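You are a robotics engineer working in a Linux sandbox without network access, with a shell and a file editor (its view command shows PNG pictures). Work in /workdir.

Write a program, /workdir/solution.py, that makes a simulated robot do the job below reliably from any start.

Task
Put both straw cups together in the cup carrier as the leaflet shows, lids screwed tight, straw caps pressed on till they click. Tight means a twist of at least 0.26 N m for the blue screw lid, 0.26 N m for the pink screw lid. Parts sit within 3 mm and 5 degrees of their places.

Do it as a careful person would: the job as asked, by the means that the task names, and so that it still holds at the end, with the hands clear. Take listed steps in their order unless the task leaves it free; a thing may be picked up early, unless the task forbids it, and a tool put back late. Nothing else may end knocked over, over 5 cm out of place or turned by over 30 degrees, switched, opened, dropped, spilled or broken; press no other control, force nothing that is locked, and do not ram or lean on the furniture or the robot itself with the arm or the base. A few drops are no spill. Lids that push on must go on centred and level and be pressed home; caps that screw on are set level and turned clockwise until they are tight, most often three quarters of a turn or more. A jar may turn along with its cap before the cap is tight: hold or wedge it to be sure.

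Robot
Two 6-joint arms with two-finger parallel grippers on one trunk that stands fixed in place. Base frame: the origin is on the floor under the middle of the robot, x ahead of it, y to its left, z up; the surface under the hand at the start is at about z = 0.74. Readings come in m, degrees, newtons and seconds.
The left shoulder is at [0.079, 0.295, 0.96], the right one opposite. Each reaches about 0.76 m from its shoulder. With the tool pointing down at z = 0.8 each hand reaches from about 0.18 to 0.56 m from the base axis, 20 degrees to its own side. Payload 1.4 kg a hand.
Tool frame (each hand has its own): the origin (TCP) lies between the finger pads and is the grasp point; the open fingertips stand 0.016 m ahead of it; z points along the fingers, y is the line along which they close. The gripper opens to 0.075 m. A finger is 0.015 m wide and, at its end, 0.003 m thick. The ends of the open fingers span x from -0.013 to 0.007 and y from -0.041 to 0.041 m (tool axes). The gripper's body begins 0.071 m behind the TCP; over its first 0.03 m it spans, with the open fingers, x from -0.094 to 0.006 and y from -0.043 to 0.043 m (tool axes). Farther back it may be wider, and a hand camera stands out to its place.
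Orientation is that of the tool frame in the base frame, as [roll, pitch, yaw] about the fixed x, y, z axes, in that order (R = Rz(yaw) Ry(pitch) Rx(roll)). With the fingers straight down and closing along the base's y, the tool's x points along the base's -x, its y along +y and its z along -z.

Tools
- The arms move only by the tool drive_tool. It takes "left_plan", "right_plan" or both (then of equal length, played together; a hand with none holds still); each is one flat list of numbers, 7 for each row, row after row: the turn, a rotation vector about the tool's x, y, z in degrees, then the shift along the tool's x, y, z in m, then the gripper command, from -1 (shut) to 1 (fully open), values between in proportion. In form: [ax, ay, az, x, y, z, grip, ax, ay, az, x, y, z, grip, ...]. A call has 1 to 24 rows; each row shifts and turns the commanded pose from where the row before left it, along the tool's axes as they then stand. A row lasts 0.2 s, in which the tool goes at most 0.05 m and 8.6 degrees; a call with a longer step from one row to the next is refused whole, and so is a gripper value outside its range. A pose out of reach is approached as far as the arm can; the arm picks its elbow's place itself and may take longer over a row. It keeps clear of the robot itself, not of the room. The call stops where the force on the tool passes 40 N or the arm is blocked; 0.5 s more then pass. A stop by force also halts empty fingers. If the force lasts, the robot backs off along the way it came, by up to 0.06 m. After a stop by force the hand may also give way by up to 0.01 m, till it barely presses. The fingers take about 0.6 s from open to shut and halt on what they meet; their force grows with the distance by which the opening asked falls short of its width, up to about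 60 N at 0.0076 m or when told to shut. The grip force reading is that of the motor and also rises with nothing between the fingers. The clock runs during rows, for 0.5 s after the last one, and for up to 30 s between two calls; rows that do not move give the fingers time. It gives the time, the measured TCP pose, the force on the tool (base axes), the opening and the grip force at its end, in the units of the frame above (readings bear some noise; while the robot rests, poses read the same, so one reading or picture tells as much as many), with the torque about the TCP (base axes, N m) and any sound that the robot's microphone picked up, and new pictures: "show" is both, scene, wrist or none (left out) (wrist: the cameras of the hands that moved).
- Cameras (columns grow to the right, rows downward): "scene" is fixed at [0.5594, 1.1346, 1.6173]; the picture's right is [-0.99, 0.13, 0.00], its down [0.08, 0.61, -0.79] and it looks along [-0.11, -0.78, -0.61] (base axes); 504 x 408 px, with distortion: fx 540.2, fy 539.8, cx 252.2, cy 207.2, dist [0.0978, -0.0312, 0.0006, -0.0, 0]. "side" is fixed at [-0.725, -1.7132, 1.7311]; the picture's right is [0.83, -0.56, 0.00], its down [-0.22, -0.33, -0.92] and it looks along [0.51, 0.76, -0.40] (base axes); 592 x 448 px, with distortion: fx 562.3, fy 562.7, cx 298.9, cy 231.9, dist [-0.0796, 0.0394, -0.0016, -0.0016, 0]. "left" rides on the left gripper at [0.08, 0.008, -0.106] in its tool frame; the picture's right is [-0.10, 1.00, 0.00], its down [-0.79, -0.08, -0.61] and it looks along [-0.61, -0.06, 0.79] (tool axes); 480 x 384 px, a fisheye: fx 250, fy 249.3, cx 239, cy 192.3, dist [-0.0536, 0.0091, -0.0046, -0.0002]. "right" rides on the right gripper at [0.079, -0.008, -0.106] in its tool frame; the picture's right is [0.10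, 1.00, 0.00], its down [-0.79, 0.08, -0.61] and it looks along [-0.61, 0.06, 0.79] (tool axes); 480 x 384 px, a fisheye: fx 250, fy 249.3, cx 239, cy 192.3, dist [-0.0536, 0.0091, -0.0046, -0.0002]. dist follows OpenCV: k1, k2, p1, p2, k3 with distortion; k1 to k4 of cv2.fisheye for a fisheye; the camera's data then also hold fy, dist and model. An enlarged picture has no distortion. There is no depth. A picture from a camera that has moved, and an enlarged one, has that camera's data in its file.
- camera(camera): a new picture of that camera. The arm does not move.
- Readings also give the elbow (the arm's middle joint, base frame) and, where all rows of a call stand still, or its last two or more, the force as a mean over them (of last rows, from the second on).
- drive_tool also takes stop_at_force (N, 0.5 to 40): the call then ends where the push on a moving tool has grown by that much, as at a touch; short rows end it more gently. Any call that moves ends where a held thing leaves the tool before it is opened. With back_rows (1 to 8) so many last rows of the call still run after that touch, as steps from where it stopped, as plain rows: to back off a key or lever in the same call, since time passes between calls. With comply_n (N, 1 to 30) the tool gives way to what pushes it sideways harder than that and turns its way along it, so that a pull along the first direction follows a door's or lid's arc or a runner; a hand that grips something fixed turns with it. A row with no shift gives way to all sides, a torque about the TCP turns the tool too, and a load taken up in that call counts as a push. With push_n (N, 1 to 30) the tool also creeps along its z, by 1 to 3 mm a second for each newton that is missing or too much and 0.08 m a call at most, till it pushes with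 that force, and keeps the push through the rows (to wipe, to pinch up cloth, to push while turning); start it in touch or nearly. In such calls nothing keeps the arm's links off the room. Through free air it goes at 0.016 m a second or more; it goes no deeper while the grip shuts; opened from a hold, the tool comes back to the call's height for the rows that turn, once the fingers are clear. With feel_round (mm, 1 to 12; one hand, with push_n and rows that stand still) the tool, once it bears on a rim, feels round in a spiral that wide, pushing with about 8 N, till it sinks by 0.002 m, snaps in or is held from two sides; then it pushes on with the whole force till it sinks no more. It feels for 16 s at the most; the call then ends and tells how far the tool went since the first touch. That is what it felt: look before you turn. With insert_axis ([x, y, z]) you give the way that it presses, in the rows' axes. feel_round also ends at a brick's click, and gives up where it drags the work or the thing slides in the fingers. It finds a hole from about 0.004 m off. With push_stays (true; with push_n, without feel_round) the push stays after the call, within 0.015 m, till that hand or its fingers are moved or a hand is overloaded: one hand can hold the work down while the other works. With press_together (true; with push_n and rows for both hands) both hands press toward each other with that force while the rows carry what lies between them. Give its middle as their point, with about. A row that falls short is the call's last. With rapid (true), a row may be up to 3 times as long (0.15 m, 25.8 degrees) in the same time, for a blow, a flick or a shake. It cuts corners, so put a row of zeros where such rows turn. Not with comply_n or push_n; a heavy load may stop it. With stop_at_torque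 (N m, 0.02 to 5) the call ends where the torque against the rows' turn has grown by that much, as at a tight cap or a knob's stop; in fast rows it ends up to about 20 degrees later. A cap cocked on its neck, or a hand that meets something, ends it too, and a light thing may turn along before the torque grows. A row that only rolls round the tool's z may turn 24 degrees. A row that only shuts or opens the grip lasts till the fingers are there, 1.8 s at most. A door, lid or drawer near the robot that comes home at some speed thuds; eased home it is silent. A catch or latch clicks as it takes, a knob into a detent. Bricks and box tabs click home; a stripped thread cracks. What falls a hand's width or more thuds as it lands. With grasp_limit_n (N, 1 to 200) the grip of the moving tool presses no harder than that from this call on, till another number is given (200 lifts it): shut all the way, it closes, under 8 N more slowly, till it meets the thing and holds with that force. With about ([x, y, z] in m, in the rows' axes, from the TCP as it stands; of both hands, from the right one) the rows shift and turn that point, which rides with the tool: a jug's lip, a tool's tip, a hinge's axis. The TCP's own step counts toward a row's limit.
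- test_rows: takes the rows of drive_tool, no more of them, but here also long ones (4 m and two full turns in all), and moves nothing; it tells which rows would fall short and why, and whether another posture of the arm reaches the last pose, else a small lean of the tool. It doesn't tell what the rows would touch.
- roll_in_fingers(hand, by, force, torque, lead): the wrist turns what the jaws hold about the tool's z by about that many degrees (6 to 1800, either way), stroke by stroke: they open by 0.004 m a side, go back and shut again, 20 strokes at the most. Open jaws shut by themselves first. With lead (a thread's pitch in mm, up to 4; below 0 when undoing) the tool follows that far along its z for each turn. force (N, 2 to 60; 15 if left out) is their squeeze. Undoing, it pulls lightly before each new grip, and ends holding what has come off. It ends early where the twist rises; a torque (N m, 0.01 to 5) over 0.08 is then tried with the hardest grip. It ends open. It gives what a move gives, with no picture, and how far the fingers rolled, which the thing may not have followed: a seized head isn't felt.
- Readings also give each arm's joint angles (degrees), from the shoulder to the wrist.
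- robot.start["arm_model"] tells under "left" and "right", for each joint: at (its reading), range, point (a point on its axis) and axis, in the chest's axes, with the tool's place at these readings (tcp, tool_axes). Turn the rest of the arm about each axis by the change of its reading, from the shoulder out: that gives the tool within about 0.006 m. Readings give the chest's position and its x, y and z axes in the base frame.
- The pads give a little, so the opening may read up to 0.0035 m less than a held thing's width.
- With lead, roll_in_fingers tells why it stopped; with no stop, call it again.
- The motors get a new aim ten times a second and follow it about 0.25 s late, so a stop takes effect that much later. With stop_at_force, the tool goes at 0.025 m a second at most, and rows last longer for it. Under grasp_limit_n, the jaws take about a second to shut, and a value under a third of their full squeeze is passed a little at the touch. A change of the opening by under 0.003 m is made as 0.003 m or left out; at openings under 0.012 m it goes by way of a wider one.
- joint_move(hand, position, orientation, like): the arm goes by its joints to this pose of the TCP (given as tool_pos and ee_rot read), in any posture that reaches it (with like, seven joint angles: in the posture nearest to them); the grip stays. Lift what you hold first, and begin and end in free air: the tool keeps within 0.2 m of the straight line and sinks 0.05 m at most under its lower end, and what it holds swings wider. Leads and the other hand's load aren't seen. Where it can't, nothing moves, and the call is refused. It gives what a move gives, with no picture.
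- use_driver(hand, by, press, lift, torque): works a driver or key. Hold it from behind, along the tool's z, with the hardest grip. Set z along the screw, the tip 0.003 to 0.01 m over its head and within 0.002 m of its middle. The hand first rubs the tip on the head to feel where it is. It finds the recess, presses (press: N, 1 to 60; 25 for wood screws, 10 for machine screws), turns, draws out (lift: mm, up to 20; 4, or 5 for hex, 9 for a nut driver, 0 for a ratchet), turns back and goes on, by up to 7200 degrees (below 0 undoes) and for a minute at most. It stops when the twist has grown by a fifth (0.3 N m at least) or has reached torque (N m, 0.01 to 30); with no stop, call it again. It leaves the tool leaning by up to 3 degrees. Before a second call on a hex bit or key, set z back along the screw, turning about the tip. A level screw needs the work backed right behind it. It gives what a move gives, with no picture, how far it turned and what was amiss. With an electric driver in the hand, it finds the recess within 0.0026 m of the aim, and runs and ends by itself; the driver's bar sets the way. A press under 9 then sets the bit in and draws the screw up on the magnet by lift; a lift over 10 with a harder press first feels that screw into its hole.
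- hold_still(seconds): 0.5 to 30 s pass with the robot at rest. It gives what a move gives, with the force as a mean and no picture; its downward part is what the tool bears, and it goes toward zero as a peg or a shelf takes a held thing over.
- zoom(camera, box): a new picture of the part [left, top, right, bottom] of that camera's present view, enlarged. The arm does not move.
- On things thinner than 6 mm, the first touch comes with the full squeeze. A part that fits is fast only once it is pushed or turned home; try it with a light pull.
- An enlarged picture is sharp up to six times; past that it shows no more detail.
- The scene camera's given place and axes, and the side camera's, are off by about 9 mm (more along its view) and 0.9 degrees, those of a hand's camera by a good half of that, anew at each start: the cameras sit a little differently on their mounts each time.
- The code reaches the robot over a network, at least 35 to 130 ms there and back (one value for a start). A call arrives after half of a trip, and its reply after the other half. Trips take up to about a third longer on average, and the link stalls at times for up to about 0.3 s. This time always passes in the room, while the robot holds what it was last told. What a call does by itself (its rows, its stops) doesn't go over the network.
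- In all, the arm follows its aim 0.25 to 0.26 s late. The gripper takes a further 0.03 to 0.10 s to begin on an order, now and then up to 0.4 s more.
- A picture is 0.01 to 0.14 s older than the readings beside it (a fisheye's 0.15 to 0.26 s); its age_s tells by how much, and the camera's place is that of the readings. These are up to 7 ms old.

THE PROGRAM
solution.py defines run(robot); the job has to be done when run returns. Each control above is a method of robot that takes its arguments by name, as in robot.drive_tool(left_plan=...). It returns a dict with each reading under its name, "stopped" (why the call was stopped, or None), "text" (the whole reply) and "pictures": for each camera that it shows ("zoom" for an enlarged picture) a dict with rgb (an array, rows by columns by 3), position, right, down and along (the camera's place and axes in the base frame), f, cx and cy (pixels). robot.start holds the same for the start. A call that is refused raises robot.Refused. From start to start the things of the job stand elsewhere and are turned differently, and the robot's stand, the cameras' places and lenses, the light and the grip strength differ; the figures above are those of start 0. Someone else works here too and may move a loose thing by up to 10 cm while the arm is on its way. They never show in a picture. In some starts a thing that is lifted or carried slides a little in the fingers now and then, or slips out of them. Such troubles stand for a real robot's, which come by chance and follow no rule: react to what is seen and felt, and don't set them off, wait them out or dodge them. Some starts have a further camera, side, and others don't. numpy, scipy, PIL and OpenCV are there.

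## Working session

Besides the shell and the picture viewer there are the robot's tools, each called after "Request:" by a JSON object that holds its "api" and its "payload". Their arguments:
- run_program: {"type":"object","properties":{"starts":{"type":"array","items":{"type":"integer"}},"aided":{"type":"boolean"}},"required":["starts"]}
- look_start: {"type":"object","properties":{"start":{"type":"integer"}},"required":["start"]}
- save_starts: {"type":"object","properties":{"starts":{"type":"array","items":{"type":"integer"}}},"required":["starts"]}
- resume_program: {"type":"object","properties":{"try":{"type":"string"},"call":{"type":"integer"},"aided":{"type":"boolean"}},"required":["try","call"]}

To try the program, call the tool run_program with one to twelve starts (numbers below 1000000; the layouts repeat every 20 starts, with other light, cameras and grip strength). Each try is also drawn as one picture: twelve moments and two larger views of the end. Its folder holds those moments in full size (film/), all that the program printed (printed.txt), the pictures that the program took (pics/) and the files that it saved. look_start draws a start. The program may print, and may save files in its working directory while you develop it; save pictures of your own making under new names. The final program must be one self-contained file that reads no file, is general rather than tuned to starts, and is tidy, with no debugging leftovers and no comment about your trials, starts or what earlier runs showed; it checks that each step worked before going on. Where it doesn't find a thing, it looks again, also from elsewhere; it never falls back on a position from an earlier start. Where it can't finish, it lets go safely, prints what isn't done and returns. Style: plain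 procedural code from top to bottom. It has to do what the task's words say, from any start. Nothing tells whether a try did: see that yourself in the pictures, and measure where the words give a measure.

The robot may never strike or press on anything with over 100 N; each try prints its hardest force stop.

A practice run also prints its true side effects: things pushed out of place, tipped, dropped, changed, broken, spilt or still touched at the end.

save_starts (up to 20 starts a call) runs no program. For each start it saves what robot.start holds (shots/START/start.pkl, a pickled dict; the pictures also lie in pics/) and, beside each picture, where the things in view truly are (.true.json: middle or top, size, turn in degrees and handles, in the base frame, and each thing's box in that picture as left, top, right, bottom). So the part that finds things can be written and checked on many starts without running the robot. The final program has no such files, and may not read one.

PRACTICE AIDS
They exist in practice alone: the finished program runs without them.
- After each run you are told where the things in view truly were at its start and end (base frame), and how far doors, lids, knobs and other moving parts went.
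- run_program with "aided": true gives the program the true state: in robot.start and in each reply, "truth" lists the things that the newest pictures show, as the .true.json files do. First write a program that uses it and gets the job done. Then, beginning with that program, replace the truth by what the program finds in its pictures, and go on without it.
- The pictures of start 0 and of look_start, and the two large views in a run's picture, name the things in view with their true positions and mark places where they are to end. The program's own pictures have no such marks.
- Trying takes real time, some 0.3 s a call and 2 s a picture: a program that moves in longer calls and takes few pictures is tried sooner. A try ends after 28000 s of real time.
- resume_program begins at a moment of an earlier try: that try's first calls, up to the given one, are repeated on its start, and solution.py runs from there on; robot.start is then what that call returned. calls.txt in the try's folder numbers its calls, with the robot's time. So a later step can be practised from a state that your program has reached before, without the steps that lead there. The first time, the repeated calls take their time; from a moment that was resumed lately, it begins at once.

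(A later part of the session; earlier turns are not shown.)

```bash
cd /workdir; cat src/c_motion.py src/d_look.py
```

```text
# ---------------------------------------------------------------- room for the arms

ROBOT_PLATE = (np.array([-0.2, -0.5, 0.8]), np.array([0.175, 0.5, 0.895]))
BODY = np.array([(x, y, -86, 18) for x in (-77, -44, -11) for y in (-36, -12, 12, 36)]
                + [(-44, 0, z, 33) for z in (-115, -145)]
                + [(15, 0, -114, 14), (45, 0, -114, 12), (87, 0, -116, 23)]) / 1000
FINGER = np.array([(x, thick / 2, z, thick / 2)
                   for z, thick in ((14, 3), (7, 4), (0, 5), (-8, 7), (-16, 9), (-26, 15), (-38, 22), (-54, 28))
                   for x in np.linspace(7 - thick / 2, 0.87 * z - 18 + thick / 2, 4)]) / 1000


def placed(spheres, pose):
    return np.c_[spheres[:, :3] @ pose[1].T + pose[0], spheres[:, 3]]


def arm_spheres(hand, q, gap):
    """Spheres (x, y, z, radius) that fill the arm, and those that fill its fingers."""
    points, axes, tool = chain(hand, q)
    links = np.vstack([np.linspace(points[2], points[3], 6), points[4], points[4] + 0.05 * axes[4]])
    finger = FINGER + [0, gap / 2, 0, 0]
    return (np.vstack([np.c_[links, np.full(len(links), 0.036)], placed(BODY, tool)]),
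            placed(np.vstack([finger, finger * [1, -1, 1, 1]]), tool))


def part_spheres(kind):
    spheres = []
    for radius, low, high in solids(kind):
        for z in np.linspace(low, high, 2 + int((high - low) / 0.015)):
            turns = np.linspace(0, 2 * np.pi, 12 if radius > 0.01 else 3, endpoint=False)
            spheres += [(radius * np.cos(turn), radius * np.sin(turn), z, 0) for turn in turns]
    return np.array(spheres)


def boxes_of(named, boxes=()):
    """Things as rounded boxes: names, middles, axes, half sizes and radii."""
    boxes = list(boxes)
    for name, thing in named.items():
        p, R = thing["pose"]
        for solid in solids(thing["kind"]):
            radius, low, high = (solid[0], solid[1] * UP, solid[2] * UP) if len(solid) == 3 else (0, *solid)
            boxes.append((name, p + R @ (low + high) / 2, R, (high - low) / 2, radius))
    return dict(zip(("names", "middle", "axes", "half", "radius"), map(np.array, zip(*boxes))))


def obstacles(hand, leave_out=()):
    """All that a hand may hit: the robot's plate, the things and the other arm."""
    plate = ("robot", np.mean(ROBOT_PLATE, 0), np.eye(3), np.diff(ROBOT_PLATE, axis=0)[0] / 2, 0)
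    world = boxes_of({name: thing for name, thing in things.items() if name not in leave_out and not thing.get("held")}, [plate])
    other = other_hand(hand)
    world["arm"] = arm_spheres(other, joints_for(other, true_pose(other)), arms[other]["gap"])
    return world


def distances(spheres, world):
    """The distance of the spheres from each of the boxes."""
    beyond = np.maximum(abs((spheres[:, :3] - world["middle"][:, None]) @ world["axes"]) - world["half"][:, None], 0)
    across = np.maximum(np.hypot(beyond[..., 0], beyond[..., 1]) - world["radius"][:, None], 0)
    return (np.hypot(across, beyond[..., 2]) - spheres[:, 3]).min(1)


def clearance(hand, q, gap, world, touching=None, load=None):
    """How far the arm and its load keep from everything; the fingers may be at the things in touching."""
    body, fingers = arm_spheres(hand, q, gap)
    if load is not None:
        fingers = np.vstack([fingers, placed(load, tool_at(hand, q))])
    gaps = [distances(body, world).min(), (body[:, 2] - body[:, 3]).min() - TABLE]
    if touching is None:
        gaps += [distances(fingers, world).min(), (fingers[:, 2] - fingers[:, 3]).min() - TABLE]
    else:
        gaps.append(distances(fingers, world)[~np.isin(world["names"], touching)].min())
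    own, other = np.vstack([body, fingers[::3]]), np.vstack([world["arm"][0], world["arm"][1][::3]])
    return min(*gaps, (cdist(own[:, :3], other[:, :3]) - own[:, 3:] - other[:, 3]).min())


def raised(hand, q, lift):
    """The joints for the tool so much higher, tipped outward as far as the reach needs."""
    p, R = tool_at(hand, q)
    for tip in range(0, 60, 6):
        higher = joints_for(hand, (p + lift * UP, rot(-np.radians(tip) * about("z", q[0])[:, 1]) @ R))
        if joint_room(higher) > min(3, joint_room(q) - 0.1):
            return higher
    return q


def dense(corners, degrees=2.5):
    path = [corners[0]]
    for a, b in zip(corners, corners[1:]):
        path += list(np.linspace(a, b, 2 + int(abs(b - a).max() / degrees))[1:])


def route(hand, goal):
    """A path of joint angles to a pose, over whatever stands between."""
    start, end, gap = joints_for(hand, true_pose(hand)), joints_for(hand, goal), arms[hand]["gap"]
    world, held = obstacles(hand), held_by(hand)
    load = placed(part_spheres(things[held]["kind"]), things[held]["in_hand"]) if held else None
    ends = [(tool_at(hand, q)[0], clearance(hand, q, gap, world, load=load) - 0.003) for q in (start, end)]
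    lifts = (0, 0.04, 0.08, 0.13, 0.19)
    best, best_margin = None, -0.015
    for first, second in sorted(((a, b) for a in lifts for b in lifts), key=sum):
        path, margin = dense([start, raised(hand, start, first), raised(hand, end, second), end]), 1
        for q in path:
            wanted = min(0.03, *(room + 0.25 * np.linalg.norm((tool_at(hand, q)[0] - p)[:2]) for p, room in ends))
            margin = min(margin, clearance(hand, q, gap, world, load=load) - wanted)
            if margin <= best_margin:
                break
        else:
            best, best_margin = path, margin
            if margin >= 0:
                break
    if best is None:
        raise Trouble(f"no free way for the {hand} hand")
    return best


# ---------------------------------------------------------------- moving
# Each joint is a spring with friction. Its command is set ahead of the wanted angle by the lag
# that friction causes, and by the deflection that gives a wanted force.

STIFFNESS = np.radians([80, 80, 80, 10, 10, 10])
FRICTION = np.array([0.3, 0.89, 0.51, 0.45, 0.44, 0.43])
FRICTION_ONSET = np.array([0.15, 0.05, 0.07, 0.11, 0.11, 0.08])
SAG = np.array([0, -0.24, 0, -0.07, 0, 0])
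WIDE_OPEN = 0.075
PARKED = np.array([40.0, -5, 100, 70, 0, 0])


def other_hand(hand):
    return HANDS[1 - HANDS.index(hand)]


def held_by(hand):
    return next((name for name, thing in things.items() if thing.get("held") == hand), None)


def joints_read(reply, hand):
    turn = Rotation.from_euler("xyz", reply[hand + "_ee_rot"], degrees=True)
    return joints_for(hand, (np.array(reply[hand + "_tool_pos"]), turn.as_matrix()))


def note(reply):
    for hand, arm in arms.items():
        q = joints_read(reply, hand)
        arm.update(q=q, travel=arm["travel"] + abs(q - arm["q"]), gap=reply[hand + "_finger_gap"],
                   force=np.array(reply[hand + "_ft_force"]), torque=np.array(reply[hand + "_torque"]))


def send(robot, aims, still=1, **options):
    """Command each hand through its list of joint angles. Returns the replies' texts."""
    plans, count, text = {}, max(map(len, aims.values())) + still, ""
    for hand, path in aims.items():
        arm, rows = arms[hand], []
        for aim in path:
            step = twist_between(tool_at(hand, arm["aim"]), tool_at(hand, aim))
            pose = tool_at(hand, arm["aim"])
            parts = 1 + int(max(np.degrees(np.linalg.norm(step[:3])) / 8.5, np.linalg.norm(step[3:]) / 0.049))
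            for _ in range(parts):
                rows.append([*np.degrees(step[:3] @ pose[1]) / parts, *step[3:] @ pose[1] / parts, arm["grip"]])
                pose = twisted(pose, step / parts)
            arm["aim"] = aim
        plans[hand], count = rows, max(count, len(rows) + still)
    for hand, rows in plans.items():
        rows += [[0] * 6 + [arms[hand]["grip"]]] * (count - len(rows))
    for i in range(0, count, 24):
        reply = robot.drive_tool(**{hand + "_plan": np.ravel(rows[i:i + 24]).tolist() for hand, rows in plans.items()},
                                 **options)
        note(reply)
        text += reply["text"]
        if reply["stopped"]:
            for hand in aims:
                arms[hand].update(aim=arms[hand]["q"] + SAG, lag=np.zeros(6))
            raise Trouble(reply["stopped"])
    return text


def paced(hand, path, speed):
    """Points on a path of joint angles, one for each row, with a gentle start and end."""
    poses = [tool_at(hand, q) for q in path]
    steps = np.array([twist_between(a, b) for a, b in zip(poses, poses[1:])])
    rows = np.maximum(np.degrees(np.linalg.norm(steps[:, :3], axis=1)) / 7.5, np.linalg.norm(steps[:, 3:], axis=1) / speed / 0.2)
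    along = np.r_[0, np.cumsum(rows + 1e-9)]
    count = int(along[-1] + 2.3) if along[-1] > 0.5 else 1
    pace = np.cumsum(np.minimum(1, 0.4 * np.minimum(np.arange(1, count + 1), np.arange(count, 0, -1))))
    return np.array([np.interp(pace / pace[-1] * along[-1], along, column) for column in np.transpose(path)]).T


def deflection(hand, q, force):
    """How far the command must lie ahead for the fingers to push down with a force."""
    push = -force * UP
    return jacobian(hand, q).T @ np.r_[np.cross(PINCH * tool_at(hand, q)[1][:, 2], push), push] / STIFFNESS


def follow(robot, paths, speed=0.22, still=1, force=0, **options):
    """Move along paths of joint angles, which are meant as those of an arm without errors."""
    aims, starts = {}, {}
    for hand, path in paths.items():
        arm, aims[hand] = arms[hand], []
        starts[hand] = before = arm["q"]
        for point in paced(hand, path, speed):
            q = true_joints(hand, tool_at(hand, point))
            arm["lag"] = arm["lag"] + (np.sign(q - before) * FRICTION - arm["lag"]) * (1 - np.exp(-abs(q - before) / FRICTION_ONSET))
            aims[hand].append(np.clip(q + arm["lag"] + SAG + deflection(hand, q, force), JOINT_LOW, JOINT_HIGH))
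            before = q
    return send(robot, aims, still, **options), starts


def settle_lag(hand, start):
    """After a free move, bring the believed command into line with where the arm has got to."""
    arm = arms[hand]
    trust = np.exp(-abs(arm["q"] - start) / 1.5)
    seen = np.clip(arm["aim"] - arm["q"] - SAG, -1.2 * FRICTION, 1.2 * FRICTION)
    arm["lag"] = trust * seen + (1 - trust) * arm["lag"]
    arm["aim"] = arm["q"] + arm["lag"] + SAG


def line(hand, goal):
    start = true_pose(hand)
    twist = twist_between(start, goal)
    count = 2 + int(np.linalg.norm(twist[3:]) / 0.01 + np.linalg.norm(twist[:3]) / 0.05)
    path = [joints_for(hand, twisted(start, share * twist)) for share in np.linspace(0, 1, count)]
    if min(map(joint_room, path[1:])) < -1:
        raise Trouble(f"out of the {hand} hand's reach")
    return path


def move_freely(robot, paths, speed=0.22, still=1):
    _, starts = follow(robot, paths, speed, still)
    for hand, start in starts.items():
        settle_lag(hand, start)


def move(robot, hand, goal, speed=0.1, still=1):
    """Move straight to a pose through free air."""
    move_freely(robot, {hand: line(hand, goal)}, speed, still)


def travel(robot, hand, goal):
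    """Go to a pose over the things on the table."""
    move_freely(robot, {hand: route(hand, goal)}, still=2)


def park(robot, hand):
    parked = tool_at(hand, PARKED * [SIDE[hand], 1, 1, 1, 1, 1])
    if np.linalg.norm(true_pose(hand)[0] - parked[0]) > 0.04:
        travel(robot, hand, parked)


def set_gap(robot, hand, gap, rows=3):
    arms[hand]["grip"] = float(np.clip(2 * gap / WIDE_OPEN - 1, -1, 1))
    send(robot, {hand: []}, rows)


def shut(robot, hand, force):
    arms[hand]["grip"] = -1.0
    send(robot, {hand: []}, 5, grasp_limit_n=force)


def press(robot, hand, force, pose=None, rows=4, still=2):
    """Change the push on something that holds the tool at a pose. Returns the reply's text."""
    arm = arms[hand]
    q = arm["q"] if pose is None else true_joints(hand, pose)
    arm["lag"] = np.zeros(6)
    return send(robot, {hand: np.linspace(arm["aim"], q + SAG + deflection(hand, q, force), rows + 1)[1:]}, still)


def unload(robot, hand, pose=None):
    press(robot, hand, 0, pose, 3, 1)
    arms[hand]["lag"] = np.clip(arms[hand]["aim"] - arms[hand]["q"] - SAG, -FRICTION, FRICTION)


# ---------------------------------------------------------------- keeping the map up to date

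def doubt_of(turn, shift, axes=np.eye(3)):
    """A covariance from spreads in degrees about, and millimetres along, some axes."""
    spread = np.kron(np.eye(2), axes) * np.r_[np.radians(turn), np.array(shift) / 1000]
    return spread @ spread.T


def upright(thing):
    return thing["pose"][1][2, 2] > 0.7


def freedom(thing, shift, turn=0.3):
    """The covariance of a thing that may have slid by so many millimetres on what bears it."""
    kind = thing["kind"]
    lean = 0.8 if kind == "straw" and upright(thing) else 0
    if kind in PROFILE and upright(thing):
        turn = 0
    return doubt_of([lean, lean, turn], [shift, shift, 0.4 if thing.get("on") else 0.05])


def take_view(robot, hand, spots=()):
    """The hand camera's picture, with enlargements of spots given as (point, radius)."""
    arm = arms[hand]
    pictures = [robot.camera(camera=hand)["pictures"][hand]]
    camera = compose(true_pose(hand), arm["mount"])
    height, width = pictures[0]["rgb"].shape[:2]
    for point, radius in spots:
        u, v = pixels(pictures[0], camera, point)[0]
        half = np.clip(pictures[0]["f"] * radius / np.linalg.norm(point - camera[0]), 40, 110)
        box = [int(np.clip(value, 0, limit)) for value, limit in
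               ((u - half, width), (v - half, height), (u + half, width), (v + half, height))]
        if min(box[2] - box[0], box[3] - box[1]) > 45:
            pictures.append(robot.zoom(camera=hand, box=box)["pictures"]["zoom"])
    return dict(hand=hand, posture=posture(hand, arm["q"]), read=tool_at(hand, arm["q"]), gap=arm["gap"], raw=pictures)


def made_ready(views):
    """Prepare the views' pictures and set their tool poses as expected. Returns those poses' covariance."""
    twists, doubt = errors_at([view["posture"] for view in views])
    for view, twist in zip(views, twists):
        if "pictures" not in view:
            view["pictures"] = [prepare(picture, view["hand"], view["gap"]) for picture in view["raw"]]
        view["mount"] = arms[view["hand"]]["mount"]
        view["tool"] = view["expected"] = twisted(view["read"], twist)
    return doubt


def fix_from(view, doubt, after):
    """What the fit of a single view, with these covariances before and after, tells of the arm's error."""
    information = np.linalg.inv(after[:6, :6]) - np.linalg.inv(doubt)
    surprise = np.linalg.solve(doubt, twist_between(view["expected"], view["tool"]))
    return dict(view["posture"], information=information,
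                evidence=information @ twist_between(view["read"], view["tool"]) + surprise)


def trial_items(view, names):
    """Copies of things to be fitted; a held one may have turned or slid between the fingers."""
    items = []
    for name in names:
        item = dict(things[name], name=name)
        if item.get("held") == view["hand"]:
            loose = item["loose"]
            item.update(pose=compose(view["tool"], item["in_hand"]), 
                        doubt=doubt_of(loose * np.array([0.4, 1.5, 0.4]), loose * np.array([1, 0.4, 1]), view["tool"][1]))
            along = np.outer(item["pose"][1][:, 2], item["pose"][1][:, 2])
            across = block_diag(np.eye(3) - along, np.eye(3))
            item["doubt"] = across @ item["doubt"] @ across
            if item["kind"] == "bumper":
                jaws = view["tool"][1][:, 1]
                item["squeeze"] = np.eye(3) - np.outer(jaws, jaws) * max(0, 1 - view["gap"] / WIDTH["bumper"])
        else:
            item.update(held=None, doubt=item["doubt"] + freedom(item, 0.3, 0.1))
        items.append(item)
    return items


def take_in(view):
    """Correct the map and the arm's errors from a view. Returns the names of things that are not where they were."""
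    missing, widest = [], 7
    for _ in range(3):
        doubt = made_ready([view])
        items = trial_items(view, [name for name in things if name not in missing])
        after = fit([view], doubt, items, widest)
        gone = [item["name"] for item in items if item["shown"][0] >= 24 and support(item) < 0.3]
        if not gone:
            break
        if sum(item["fitting"][0] for item in items) < 0.4 * sum(item["shown"][0] for item in items) and widest == 7:
            widest = 16
        else:
            missing += gone
    learn([fix_from(view, doubt, after)])
    view["seen"] = {}
    for i, item in enumerate(items, 1):
        thing = things[item["name"]]
        if item["shown"][0] >= 10 and support(item) >= 0.3:
            view["seen"][item["name"]] = item["fitting"][0]
            thing["pose"] = item["pose"]
            if item["held"]:
                thing.update(in_hand=compose(inverse(view["tool"]), item["pose"]), loose=1)
            else:
                thing["doubt"] = after[6 * i:6 * i + 6, 6 * i:6 * i + 6]
    view["items"] = items
    return missing


def look(robot, hand, *spots):
    view = take_view(robot, hand, spots)
    view["missing"] = take_in(view)
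    return view
```

```bash
cd /workdir; cat src/e_find.py src/f_plan.py src/g_skills.py
```

```text
# ---------------------------------------------------------------- finding things

WANTED = {"carrier": ("carrier", "white"), "stand": ("stand", "wood"), "leaflet": ("leaflet", "white"),
          **{f"{colour} {kind}": (kind, "white" if kind == "basket" else colour) for colour in COLOURS for kind in PROFILE}}
WORK_AREA = (np.array([0.18, -0.64]), np.array([0.85, 0.64]))
LYING_LEAN = {"basket": 3.7, "straw": 1.4}
LEAFLET_LEAN = 60
STRAW_HOLE = np.array([0.03, 0, 0.005])


def resting(kind, spot, heading=0, tip=0):
    """The pose of a round part on the table, tipped by 0, 90 or 180 degrees toward a heading."""
    radii, heights = np.transpose(PROFILE[kind]) / 1000
    R = about("z", heading) @ about("y", tip - (tip == 90) * LYING_LEAN.get(kind, 0))
    lowest = (heights * R[2, 2] - radii * np.hypot(*R[:2, 2])).min()
    return np.array([*(spot[:2] - R[:2, 2] * heights[-1] / 2), TABLE - lowest]), R


def patches(view, colour, height):
    """The patches of a colour as they would lie at a height: middle, area and heading of each."""
    picture, camera = view["pictures"][0], compose(view["tool"], view["mount"])
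    if colour not in picture:
        tone = tones(picture["image"])[..., CHANNEL[colour]]
        if colour == "white":
            tone = cv2.morphologyEx(tone, cv2.MORPH_TOPHAT, np.ones((13, 13)))
        picture[colour] = []
        for level in (0.35, 0.6, 0.9):
            mask = cv2.morphologyEx(((tone > level) & picture["free"]).view(np.uint8), cv2.MORPH_CLOSE, np.ones((5, 5)))
            outlines = cv2.findContours(mask, cv2.RETR_LIST, cv2.CHAIN_APPROX_SIMPLE)[0]
            picture[colour] += [outline[:, 0] for outline in outlines if cv2.contourArea(outline) > 20]
    for outline in picture[colour]:
        points = on_level(picture, camera, outline, TABLE + height)[:, :2]
        m = cv2.moments(cv2.convexHull(1000 * points.astype(np.float32)))
        spot = np.array([m["m10"], m["m01"]]) / max(m["m00"], 1) / 1000
        slant = np.linalg.norm(spot - camera[0][:2]) / (camera[0][2] - TABLE - height)
        if slant < 1.6 and (spot > WORK_AREA[0]).all() and (spot < WORK_AREA[1]).all():
            yield spot, m["m00"], np.degrees(np.arctan2(2 * m["mu11"], m["mu20"] - m["mu02"])) / 2, slant


def guesses(view, kind, colour, tips):
    """Poses that a thing may have, going by the patches of colour in a view."""
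    if kind == "carrier":
        for label, side in zip(COLOURS, (-1, 1)):
            for spot, area, heading, _ in patches(view, label, CARRIER[2] / 1000):
                for R in (about("z", heading), about("z", heading + 180)) if 300 < area < 1000 else ():
                    yield np.r_[spot, TABLE] - R @ [side * POCKET[0] / 1000, np.mean(LABEL[1:]) / 1000, 0], R
    elif kind == "leaflet":
        R = about("z", -90) @ about("x", LEAFLET_LEAN)
        for label, across in zip(COLOURS, LEAFLET_DISC):
            disc = R @ [across / 1000, LEAFLET_DISC[2] / 1000, 0]
            for spot, area, _, _ in patches(view, label, disc[2]):
                if 1000 < area < 5000 and spot[0] > 0.55:
                    yield np.r_[spot - disc[:2], TABLE], R
    elif kind == "stand":
        for spot, area, heading, _ in patches(view, colour, STAND[2] / 2000):
            if 5000 < area < 18000:
                yield np.r_[spot, TABLE], about("z", heading)
    else:
        width, length = 2 * max(PROFILE[kind])[0], PROFILE[kind][-1][1]
        for tip in tips:
            for spot, area, heading, slant in patches(view, colour, (width if tip == 90 else length) / 2000):
                if tip == 90 and 0.4 < area / (width * length * np.hypot(1, slant)) < 1.7:
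                    for turn in range(0, 360, 180 if length > 1.5 * width else 60):
                        yield resting(kind, spot, heading + turn, tip)
                elif tip != 90 and kind != "straw" and 0.45 < area / (0.79 * width ** 2 + width * length * slant) < 1.5:
                    yield resting(kind, spot, 0, tip)
        for spot, area, _, _ in patches(view, colour, length / 1000) if kind in ("cup", "basket") and 0 in tips else ():
            if 0.3 < area / (0.79 * width ** 2) < 1.4:
                yield resting(kind, spot)
        if kind == "straw" and "stand" in things:
            for side in (-1, 1):
                yield compose(things["stand"]["pose"], (STRAW_HOLE * [side, 1, 1], np.eye(3)))[0], np.eye(3)


def overlaps(item):
    """Whether an item stands where a known thing does."""
    spot = np.r_[middle(item), 0.004][None]
    return any(distances(spot, boxes_of({name: thing})).min() < 0 for name, thing in things.items()
               if not thing.get("held") and (item["kind"], name) != ("straw", "stand"))


def search(views, kind, colour, tips=(0,)):
    """Fit a thing wherever the views suggest it. Returns the fitted items that hold up."""
    tried, found = [], []
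    made_ready(views)
    for pose in [pose for view in views for pose in guesses(view, kind, colour, tips)]:
        item = dict(kind=kind, colour=colour, pose=pose, on="stand" if kind == "straw" and pose[1][2, 2] > 0.7 else None)
        axis = 2 if kind in PROFILE else 0
        if overlaps(item) or any(np.linalg.norm(pose[0] - p) < 0.012 and angle(pose[1][:, axis], R[:, axis]) < 25
                                 for p, R in tried):
            continue
        item.update(doubt=freedom(item, 1.5 if item["on"] else 12, 20), pivot=PROFILE[kind][-1][1] / 2000 if axis else 0)
        near = sorted(views, key=lambda view: -in_sight(view, item))
        tried.append(pose)
        for count in (1, 4)[:len(views)]:
            item.update(pose=pose, views=[dict(view) for view in near[:count]])
            fit(item["views"], made_ready(item["views"]), [item], 5 if item["on"] else 12, list(things.values()))
            if support(item) < 0.3 or overlaps(item):
                break
        else:
            found.append(dict(item, pivot=0))
        tried.append(item["pose"])
    return found


def in_sight(view, thing):
    """A measure of how well a view shows a thing."""
    camera, picture = compose(view["tool"], view["mount"]), view["pictures"][0]
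    points = edges_of(thing, camera[0])[0][::4]
    u, v = np.clip(pixels(picture, camera, points), 0, np.array(picture["free"].shape[::-1]) - 1).astype(int).T
    clear = picture["free"][v, u] & ~hidden(points, camera[0], things.values())
    return clear.sum() / max(1, len(clear)) / np.linalg.norm(middle(thing) - camera[0])


def merit(item):
    return item["fitting"].sum() / (item["shown"].sum() + 25)


def anchor(views):
    """Find the carrier with each hand, which ties both to one map. Returns whether that worked."""
    best = []
    for hand in HANDS:
        found = [item for view in views if view["hand"] == hand for item in search([view], *WANTED["carrier"])]
        best.append(max(found, key=merit, default=None))
        if best[-1] is None or merit(best[-1]) < 0.5:
            return False
    things["carrier"] = dict(kind="carrier", colour="white", pose=best[0]["pose"], on=None, doubt=freedom(best[0], 0.1, 0.1))
    for item in best:
        view = item["views"][0]
        tool = compose(things["carrier"]["pose"], compose(inverse(item["pose"]), view["tool"]))
        doubt = made_ready([view])
        view["tool"] = tool
        learn([fix_from(view, doubt, fit([view], doubt, [dict(things["carrier"])], 5))])
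    return True


def refit(views, widest):
    """Fit all things and views together, and learn the arms' errors anew from that."""
    made_ready(views)
    for view in views:
        view["expected"] = view["read"]
    postures = [view["posture"] for view in views]
    items = [dict(thing, doubt=freedom(thing, 40, 10)) for thing in things.values()]
    doubt = covariance(postures, postures)
    information = np.linalg.inv(fit(views, doubt, items, widest))
    information[:len(doubt), :len(doubt)] -= np.linalg.inv(doubt + 1e-12 * np.eye(len(doubt)))
    blocks = [information[i:i + 6, i:i + 6] for i in range(0, len(information), 6)]
    errors.clear()
    learn([dict(view["posture"], information=block, evidence=block @ twist_between(view["read"], view["tool"]))
           for view, block in zip(views, blocks)])
    for thing, item, block in zip(things.values(), items, blocks[len(views):]):
        thing.update(pose=item["pose"], doubt=np.linalg.inv(block) + freedom(thing, 1, 0.5))


def identify(views, names, tips=None):
    """Put into the map those of the named things that the views show, the surest first."""
    found = []
    for kind, colour in sorted({WANTED[name] for name in names}):
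        found += search(views, kind, colour, tips or ((90,) if kind == "cap" else (0,)))
    for item in sorted(found, key=merit, reverse=True):
        name = next((name for name in names if name not in things and WANTED[name] == (item["kind"], item["colour"])), None)
        trace("   cand", item["kind"], item["colour"], item["pose"][0], round(merit(item), 2), item["shown"], name)
        if name and merit(item) > 0.45 and not overlaps(item):
            things[name] = dict({key: item[key] for key in ("kind", "colour", "pose", "on")}, doubt=freedom(item, 3, 5))


# ---------------------------------------------------------------- choosing grasps
# A part is pinched across its axis, a little ahead of the TCP. Tilt is the angle between the
# fingers and that axis, spin the turn about it.

PINCH = 0.009
PINCH_HEIGHT = {"bumper": 0.025, "cup": 0.066, "basket": 0.075, "lid": 0.012, "straw": 0.1245, "cap": 0.011}
WIDTH = {"bumper": 0.059, "cup": 0.052, "basket": 0.047, "lid": 0.058, "straw": 0.008, "cap": 0.018}
# How high a part's foot sits over that of the part it goes on, and how far above that it meets the opening.
SEAT = {"bumper": 0.005, "cup": 0.004, "basket": 0.0244, "lid": 0.082, "straw": -0.054, "cap": 0.1145}
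ENTRY = {"bumper": 0.0116, "cup": 0.028, "basket": 0.0696, "lid": 0.0215, "straw": 0.084, "cap": 0.0155}
HOVER = 0.04
TILTS = range(-180, 180, 5)


def axis_frame(pose):
    """A round part's pose with a spin that depends on its axis alone."""
    p, R = pose
    if R[2, 2] > 0.7:
        return p, swing(UP, R[:, 2])
    if R[2, 2] < -0.7:
        return p, swing(-UP, R[:, 2]) @ about("y", 180)
    return p, about("z", np.degrees(np.arctan2(R[1, 2], R[0, 2]))) @ about("y", angle(R[:, 2], UP))


def grasp_pose(pose, height, tilt, spin):
    p, R = axis_frame(pose)
    tool = R @ about("z", spin) @ about("y", -tilt) @ FINGERS_DOWN
    return p + height * R[:, 2] - PINCH * tool[:, 2], tool


def opening(kind):
    return min(WIDE_OPEN, WIDTH[kind] + 0.028)


def stack_under(name):
    """The names of a thing and of all that bears it."""
    return [name] + stack_under(things[name]["on"]) if name else []


def joint_strain(hand, poses):
    """The joints for some tool poses, and what speaks against them; infinite where they can't be had."""
    joints, room = [], 90
    for pose in poses:
        joints.append(joints_for(hand, pose))
        room = min(room, joint_room(joints[-1]))
        if room < 3:
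            return np.inf, joints
    return max(0, 14 - room) ** 2 / 25 + (joints[0][4] / 45) ** 2 + (joints[0][5] / 100) ** 2, joints


def crowding(hand, joints, gap, world, touching):
    free = 1000 * min(clearance(hand, q, gap, world, touching) for q in joints)
    return max(0, 24 - free) ** 2 / 40 if free > 3 else np.inf


def grips_at(name, pose, height, lifts, gap, base, keys):
    """For each (hand, tilt) that can hold a part at a pose and at lifts over it: the least cost and its spin."""
    touching, grips = [name] + stack_under(base), {}
    others = [thing for other, thing in things.items() if other not in touching and not thing.get("held")]
    worlds = {hand: obstacles(hand, [name]) for hand in HANDS}
    watched = pose[0] + pose[1][:, 2] * (ENTRY[things[name]["kind"]] if base else height)
    for hand, tilt in keys:
        options = []
        for spin in range(-180, 180, 15 if abs(pose[1][2, 2]) > 0.7 else 180):
            tool = grasp_pose(pose, height, tilt, spin)
            if tool[1][2, 2] < 0.4:
                options.append((*joint_strain(hand, [shifted(tool, lift * UP) for lift in lifts]), spin, tool))
        for cost, joints, spin, tool in sorted(options, key=lambda option: option[0]):
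            if cost >= grips.get((hand, tilt), [np.inf])[0]:
                break
            eye = compose(shifted(tool, lifts[1] * UP), arms[hand]["mount"])[0]
            cost += crowding(hand, joints, gap, worlds[hand], touching) + 6 * hidden(watched[None], eye, others)[0]
            cost += ((angle(tool[1][:, 2], -UP) - 10) / 35) ** 2
            if cost < grips.get((hand, tilt), [np.inf])[0]:
                grips[hand, tilt] = cost, spin
    return grips


def best_transfer(height, here, there):
    """The cheapest grip that serves at two places, as a plan; its cost is infinite if there is none."""
    plans = [dict(hand=key[0], tilt=key[1], height=height, spin=here[key][1], place_spin=there[key][1],
                  cost=here[key][0] + there[key][0]) for key in here if key in there]
    return min(plans, key=lambda plan: plan["cost"], default=dict(cost=np.inf))


def free_spots(name):
    """Roomy places on the table within easy reach, the best first."""
    world = obstacles("left", [name])
    spots = np.array([(x, y) for x in np.arange(0.27, 0.6, 0.025) for y in np.arange(-0.45, 0.46, 0.025)])
    room = np.array([distances(np.array([[*spot, TABLE + 0.01, 0], [*spot, TABLE + 0.09, 0]]), world).min() for spot in spots])
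    near = np.linalg.norm(spots - things[name]["pose"][0][:2], axis=1)
    merit = np.minimum(room, 0.11) - 0.15 * np.hypot(spots[:, 0] - 0.38, 0.5 * spots[:, 1]) - 0.05 * near
    chosen = []
    for i in np.argsort(-merit):
        if room[i] > 0.03 + max(WIDTH[things[name]["kind"]], PROFILE[things[name]["kind"]][-1][1] / 1000) / 2:
            if all(np.linalg.norm(spots[i] - other) > 0.09 for other in chosen):
                chosen.append(spots[i])
    return chosen[:8]


def plan_move(name, base):
    """How to move a part toward its seat: straight there, or to a place on the table ("relay") to be taken anew."""
    part = things[name]
    kind, pose = part["kind"], part["pose"]
    height, keys = PINCH_HEIGHT[kind], [(hand, tilt) for hand in HANDS for tilt in TILTS]
    if pose[1][2, 2] < -0.7:
        height = min(height, PROFILE[kind][-1][1] / 1000 - 0.018)
    lifts = (0, 0.05 if part["on"] else HOVER, HOVER / 2)
    here = grips_at(name, pose, height, lifts, opening(kind), part["on"], keys)
    seat_lifts = (0, ENTRY[kind] + 0.015, ENTRY[kind] / 2)
    home = grips_at(name, seat_of(name, base), height, seat_lifts, WIDTH[kind] + 0.014, base, keys)
    best = best_transfer(height, here, home)
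    rests = [] if upright(part) else [(heading, 90) for heading in range(0, 360, 30)]
    rests += [(0, 0)] * (kind not in ("straw", "cap"))
    for spot in free_spots(name) if best["cost"] > 12 else ():
        for heading, tip in rests:
            relay = resting(kind, spot, heading, tip)
            there = grips_at(name, relay, height, (0, HOVER), opening(kind), None, {**here, **home})
            plan = best_transfer(height, here, there)
            plan.update(relay=relay, cost=plan["cost"] + 6 + min(40, best_transfer(height, there, home)["cost"]))
            best = min(best, plan, key=lambda plan: plan["cost"])
        if best["cost"] < 14:
            break
    if best["cost"] == np.inf:
        raise Trouble(f"no hand can move the {name}")
    return best


def stroke_spins(name, hand, tilt):
    """The spins, in clockwise order, of the longest stroke that a hand can give a lid at a tilt."""
    world, runs = obstacles(hand, [name]), [[]]
    free = {}
    for spin in range(0, 360, 10):
        cost, joints = joint_strain(hand, [grasp_pose(things[name]["pose"], PINCH_HEIGHT["lid"], tilt, spin)])
        free[spin] = cost < np.inf and joint_room(joints[0]) > 7 and crowding(hand, joints, WIDE_OPEN, world, stack_under(name)) < 5
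    for spin in range(720, 0, -10):
        runs += [runs.pop() + [spin]] if free[spin % 360] else [[]]
    return max(runs, key=len)


def seat_of(name, base):
    """The pose that a part has when it is home on its base."""
    kind, (p, R) = things[name]["kind"], things[base]["pose"]
    if kind == "bumper":
        across = POCKET[0] * (-1 if things[name]["colour"] == "blue" else 1)
        p = p + R @ [across / 1000, POCKET[1] / 1000, 0]
    R = swing(UP, R[:, 2])
    return p + SEAT[kind] * R[:, 2], R


# ---------------------------------------------------------------- picking and setting

BUMPER_SQUEEZED = 0.051
GRIP_FORCE = {"cup": 30, "basket": 25, "lid": 40, "straw": 25, "cap": 30}
TOLERANCE = {"bumper": 0.001, "cup": 0.0011, "basket": 0.001, "lid": 0.0009, "straw": 0.0007, "cap": 0.0007}


def pinch_point(tool):
    return tool[0] + PINCH * tool[1][:, 2]


def point_on(thing, height):
    return thing["pose"][0] + height * thing["pose"][1][:, 2]


def reach(robot, hand, goal, speed=0.1, within=0.001):
    """Move to a pose through free air, and again while the readings say that it was missed."""
    for _ in range(3):
        if np.linalg.norm(pinch_point(true_pose(hand)) - pinch_point(goal)) < within:
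            break
        move(robot, hand, goal, speed)


def holding(hand, kind):
    return kind == "bumper" or abs(arms[hand]["gap"] - WIDTH[kind] + 0.001) < 0.005


def grip(robot, name, hand, height, force):
    """Shut the fingers on a part, which then rides with the hand."""
    part = things[name]
    if part["kind"] == "bumper":
        set_gap(robot, hand, BUMPER_SQUEEZED)
    else:
        shut(robot, hand, force)
    if not holding(hand, part["kind"]):
        raise Trouble(f"the fingers missed the {name}")
    p, R = compose(inverse(true_pose(hand)), part["pose"])
    part.update(held=hand, in_hand=(p - (p + height * R[:, 2]) * [0, 1, 0], R), pivot=height, loose=2)


def let_go(robot, name, gap):
    part = things[name]
    hand = part["held"]
    part.update(pose=axis_frame(compose(true_pose(hand), part["in_hand"])), held=None, pivot=0)
    part["doubt"] = freedom(part, 2, 6)
    set_gap(robot, hand, gap)


def approach(robot, name, plan):
    """Bring the open fingers round a part."""
    part, hand = things[name], plan["hand"]

    def grasp():
        return grasp_pose(part["pose"], plan["height"], plan["tilt"], plan["spin"])

    park(robot, other_hand(hand))
    arms[hand]["grip"] = 2 * opening(part["kind"]) / WIDE_OPEN - 1
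    travel(robot, hand, shifted(grasp(), HOVER * UP))
    if name not in look(robot, hand, (point_on(part, plan["height"]), 0.05))["seen"]:
        raise Trouble(f"the {name} is not where it was")
    if np.linalg.norm((true_pose(hand)[0] - grasp()[0])[:2]) > 0.004:
        move(robot, hand, shifted(grasp(), 0.8 * HOVER * UP))
    move(robot, hand, shifted(grasp(), 0.002 * UP))
    if name not in look(robot, hand)["seen"]:
        raise Trouble(f"the {name} is not between the fingers")
    reach(robot, hand, grasp(), within=0.0016)


def pick(robot, name, plan):
    """Grip a part as planned and lift it clear."""
    part, hand = things[name], plan["hand"]
    approach(robot, name, plan)
    grip(robot, name, hand, plan["height"], GRIP_FORCE.get(part["kind"]))
    lift, part["on"] = 0.05 if part["on"] else 0.03, None
    move(robot, hand, shifted(true_pose(hand), lift * UP), 0.07)


def tool_for(name, pose, like):
    """The tool pose, turned much like another, that puts a held part at a pose."""
    p, R = things[name]["in_hand"]
    turned = swing(like[1] @ R[:, 2], pose[1][:, 2]) @ like[1]
    return pose[0] - turned @ p, turned


def part_offset(name, pose):
    """Where a held part's foot is from a pose, and its lean against it."""
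    p, R = compose(true_pose(things[name]["held"]), things[name]["in_hand"])
    return p - pose[0], angle(R[:, 2], pose[1][:, 2])


def check_hold(robot, name, base):
    """Look at a held part and at the opening that it is to enter."""
    part = things[name]
    hand, kind = part["held"], part["kind"]
    view = look(robot, hand, (seat_of(name, base)[0] + ENTRY[kind] * UP, 0.5 * WIDTH[kind] + 0.018))
    if name not in view["seen"] or not holding(hand, kind):
        raise Trouble(f"the {name} is no longer in the fingers")


def align(robot, name, base, like, bias):
    """Bring a held part just over its opening, looking at both until they line up."""
    hand, kind = things[name]["held"], things[name]["kind"]
    for _ in range(5):
        check_hold(robot, name, base)
        over = shifted(seat_of(name, base), bias + (ENTRY[kind] + 0.004) * UP)
        miss, lean = part_offset(name, over)
        trace("align", name, 1000 * miss, round(lean, 1), "in hand", 1000 * things[name]["in_hand"][0])
        if np.hypot(*miss[:2]) < TOLERANCE[kind] and miss[2] < 0.003 and lean < 2:
            return
        if np.hypot(*miss[:2]) > 0.004 and miss[2] > 0.004:
            move(robot, hand, shifted(tool_for(name, over, like), miss[2] * UP))
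        reach(robot, hand, tool_for(name, over, like), 0.05, 0.0006)


def insert(robot, name, base, like):
    """Lower a held part through its opening and down to its seat."""
    hand, kind = things[name]["held"], things[name]["kind"]
    bias = np.zeros(3)
    for _ in range(6):
        align(robot, name, base, like, bias)
        seat = seat_of(name, base)
        for depth in (0.007, 0.011):
            inside = shifted(seat, (ENTRY[kind] - depth) * UP)
            follow(robot, {hand: line(hand, tool_for(name, inside, like))}, 0.04)
            miss = part_offset(name, seat)[0]
            trace("entering", name, 1000 * miss, arms[hand]["force"])
            if miss[2] < ENTRY[kind] - 0.004:
                follow(robot, {hand: line(hand, tool_for(name, seat, like))}, 0.06)
                trace("down", name, 1000 * part_offset(name, seat)[0], arms[hand]["force"])
                return
        check_hold(robot, name, base)
        bias = np.clip(bias - 0.5 * part_offset(name, seat_of(name, base))[0] * [1, 1, 0], -0.002, 0.002)
        unload(robot, hand)
        move(robot, hand, shifted(true_pose(hand), 0.006 * UP), 0.05)
    raise Trouble(f"the {name} does not go in")


def withdraw(robot, name):
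    """Open the fingers a little and take them up and away from a part."""
    hand = things[name]["held"]
    let_go(robot, name, WIDTH[things[name]["kind"]] + 0.014)
    move(robot, hand, shifted(true_pose(hand), 0.035 * UP), 0.08)
```

```bash
cd /workdir; cat dev/hook.py dev/x.py dev/mk.sh dev/load.py
```

```text
import pickle,time,re,os
exec(open('/workdir/dev/common.py').read())
DEV=dict(n=0,t=0,log=[],truth=[],views=[],t0=time.time())
def trace(*a): print(f"[{DEV['n']} {DEV['t']:.0f}s]",*a)
class Spy:
    def __init__(s,robot): s.r=robot; s.start=robot.start; s.Refused=robot.Refused
    def __getattr__(s,name):
        def call(**kw):
            r=getattr(s.r,name)(**kw); DEV['n']+=1; DEV['t']=r.get('time_s',DEV['t'])
            if r.get('truth') and r.get('pictures'): DEV['truth']=r['truth']
            first=r['text'].split('\n')
            extra=[l for l in first if not re.match(r'(time_s|left|right|chest|[\d.]+ times)',l) and l.strip()]
            if extra and name not in('camera','zoom'): trace('   TEXT',' | '.join(extra)[:300])
            DEV['log'].append((DEV['n'],name,{k:v for k,v in r.items() if k not in('pictures','truth')},{h:arms[h]['aim'].copy() for h in arms}))
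            return r
        return call
def save_state(tag):
    trace('STATE',tag); pickle.dump(dict(things=things,arms=arms,errors=errors,n=DEV['n']),open(f'state_{DEV["n"]}.pkl','wb'))
def load_state(path):
    s=pickle.load(open(path,'rb')); things.update(s['things']); arms.update(s['arms']); errors.update(s['errors']); DEV['n']=s['n']
_take_in=take_in
def take_in(view):
    before={k:t['pose'] for k,t in things.items()}; expect=twisted(view['read'],errors_at([view['posture']])[0][0])
    state=pickle.dumps(dict(things=things,arms=arms,errors=errors))
    m=_take_in(view); cam=compose(view['tool'],view['mount'])
    ims=[draw(p,cam,view['items'],1 if i else 1.25) for i,p in enumerate(view['pictures'])]
    cv2.imwrite(f'look_{DEV["n"]:03d}.jpg',np.hstack([cv2.resize(i,(int(i.shape[1]*480/i.shape[0]),480)) for i in ims]))
    if os.environ.get('KEEP','1')=='1':
        pickle.dump((state,{k:v for k,v in view.items() if k not in('pictures','items')},DEV['truth']),open(f'view_{DEV["n"]:03d}.pkl','wb'))
    d=twist_between(expect,view['tool'])
    trace('  look',view['hand'][0],'innov',np.r_[np.degrees(d[:3]),1000*d[3:]].round(1),' '.join(f"{i['name'].replace('blue ','b').replace('pink ','p').replace('basket ','bk')}:{i['shown'][0]}/{support(i):.1f}" for i in view['items'] if i['shown'][0]>=20),'MISSING %s'%m if m else '')
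    return m
def truth(*names):
    for t in DEV['truth']:
        if any(n in t['name'] for n in names): trace('     truth',t['name'],t['centre'],t['foot_top_z'],'yaw',t['yaw'],'tilt',t['tilt'])
def aided_start(robot):
    init_arms(robot.start); things.update(from_truth(robot.start['truth']))
    for h in HANDS:
        raw=robot.start['pictures'][h]; trace('calib',calibrate_camera(h,[raw],.075))
        view=dict(hand=h,posture=posture(h,arms[h]['q']),read=tool_at(h,arms[h]['q']),gap=.075,raw=[raw])
        doubt=made_ready(view); items=trial_items(view,list(things)); after=fit([view],doubt,items,22)
        learn(view,np.linalg.inv(after[:6,:6])-np.linalg.inv(doubt)); take_in(view)
def guarded(f):
    def run(robot):
        robot=Spy(robot)
        try: f(robot)
        finally:
            pickle.dump(DEV['log'],open('log.pkl','wb')); trace('real',round(time.time()-DEV['t0']))
    return run
def state(hand,name,seat,tag):
    m,lean=part_offset(name,seat); trace(tag,1000*m,round(lean,1),'F',arms[hand]['force'],'T',arms[hand]['torque'],'gap',arms[hand]['gap'],'J6',round(arms[hand]['q'][5],1))
def tname(name): return 'basket' if 'basket' in name else name.replace(' lid',' screw lid').replace(' cap',' straw cap')
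def yaws(*names):
    trace('     truth',' | '.join(f"{t['name'][-9:]} {t['centre'][:2]} z{t['foot_top_z'][0]} yaw {t['yaw']:.0f} t{t['tilt']}" for n in names for t in DEV['truth'] if n in t['name']))
def turned(pose,centre,degrees):
    R=about('z',degrees); return centre+R@(pose[0]-centre),R@pose[1]
def arc(hand,pose,centre,a,b):
    return [joints_for(hand,turned(pose,centre,d)) for d in np.linspace(a,b,2+int(abs(b-a)/3))]
def fetch(robot,name,base):
    for hop in range(3):
        plan=plan_move(name,base); trace(name,plan); hand=plan['hand']; kind=things[name]['kind']
        pick(robot,name,plan); save_state('picked')
        if 'relay' not in plan: break
        like=grasp_pose(plan['relay'],plan['height'],plan['tilt'],plan['place_spin'])
        travel(robot,hand,tool_for(name,shifted(plan['relay'],.03*UP),like)); look(robot,hand)
        follow(robot,{hand:line(hand,tool_for(name,shifted(plan['relay'],-.002*UP),like))},.04); state(hand,name,plan['relay'],'relay down')
        withdraw(robot,name); things[name]['pose']=plan['relay']; look(robot,hand); yaws(tname(name)); trace(things[name]['pose'][0])
    like=grasp_pose(seat_of(name,base),plan['height'],plan['tilt'],plan['place_spin'])
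    travel(robot,hand,tool_for(name,shifted(seat_of(name,base),(ENTRY[kind]+.015)*UP),like))
    return like
#!/bin/bash
cd /workdir; cat src/*.py dev/hook.py dev/x.py $1 > solution.py; python3 -m py_compile solution.py
import sys,glob,pickle,json,time
sys.path.insert(0,'/workdir/dev')
for _f in sorted(glob.glob('/workdir/src/*.py')): exec(compile(open(_f).read(),_f,'exec'))
from mont import mont
exec(open('/workdir/dev/common.py').read())
def truth_of(start):
    seen={}
    for f in glob.glob(f'/workdir/shots/{start%20}/pics/*.true.json'):
        for t in json.load(open(f))['things']: seen[(t['name'],tuple(t['centre']))]=t
    return from_truth([seen[k] for k in sorted(seen)])
```

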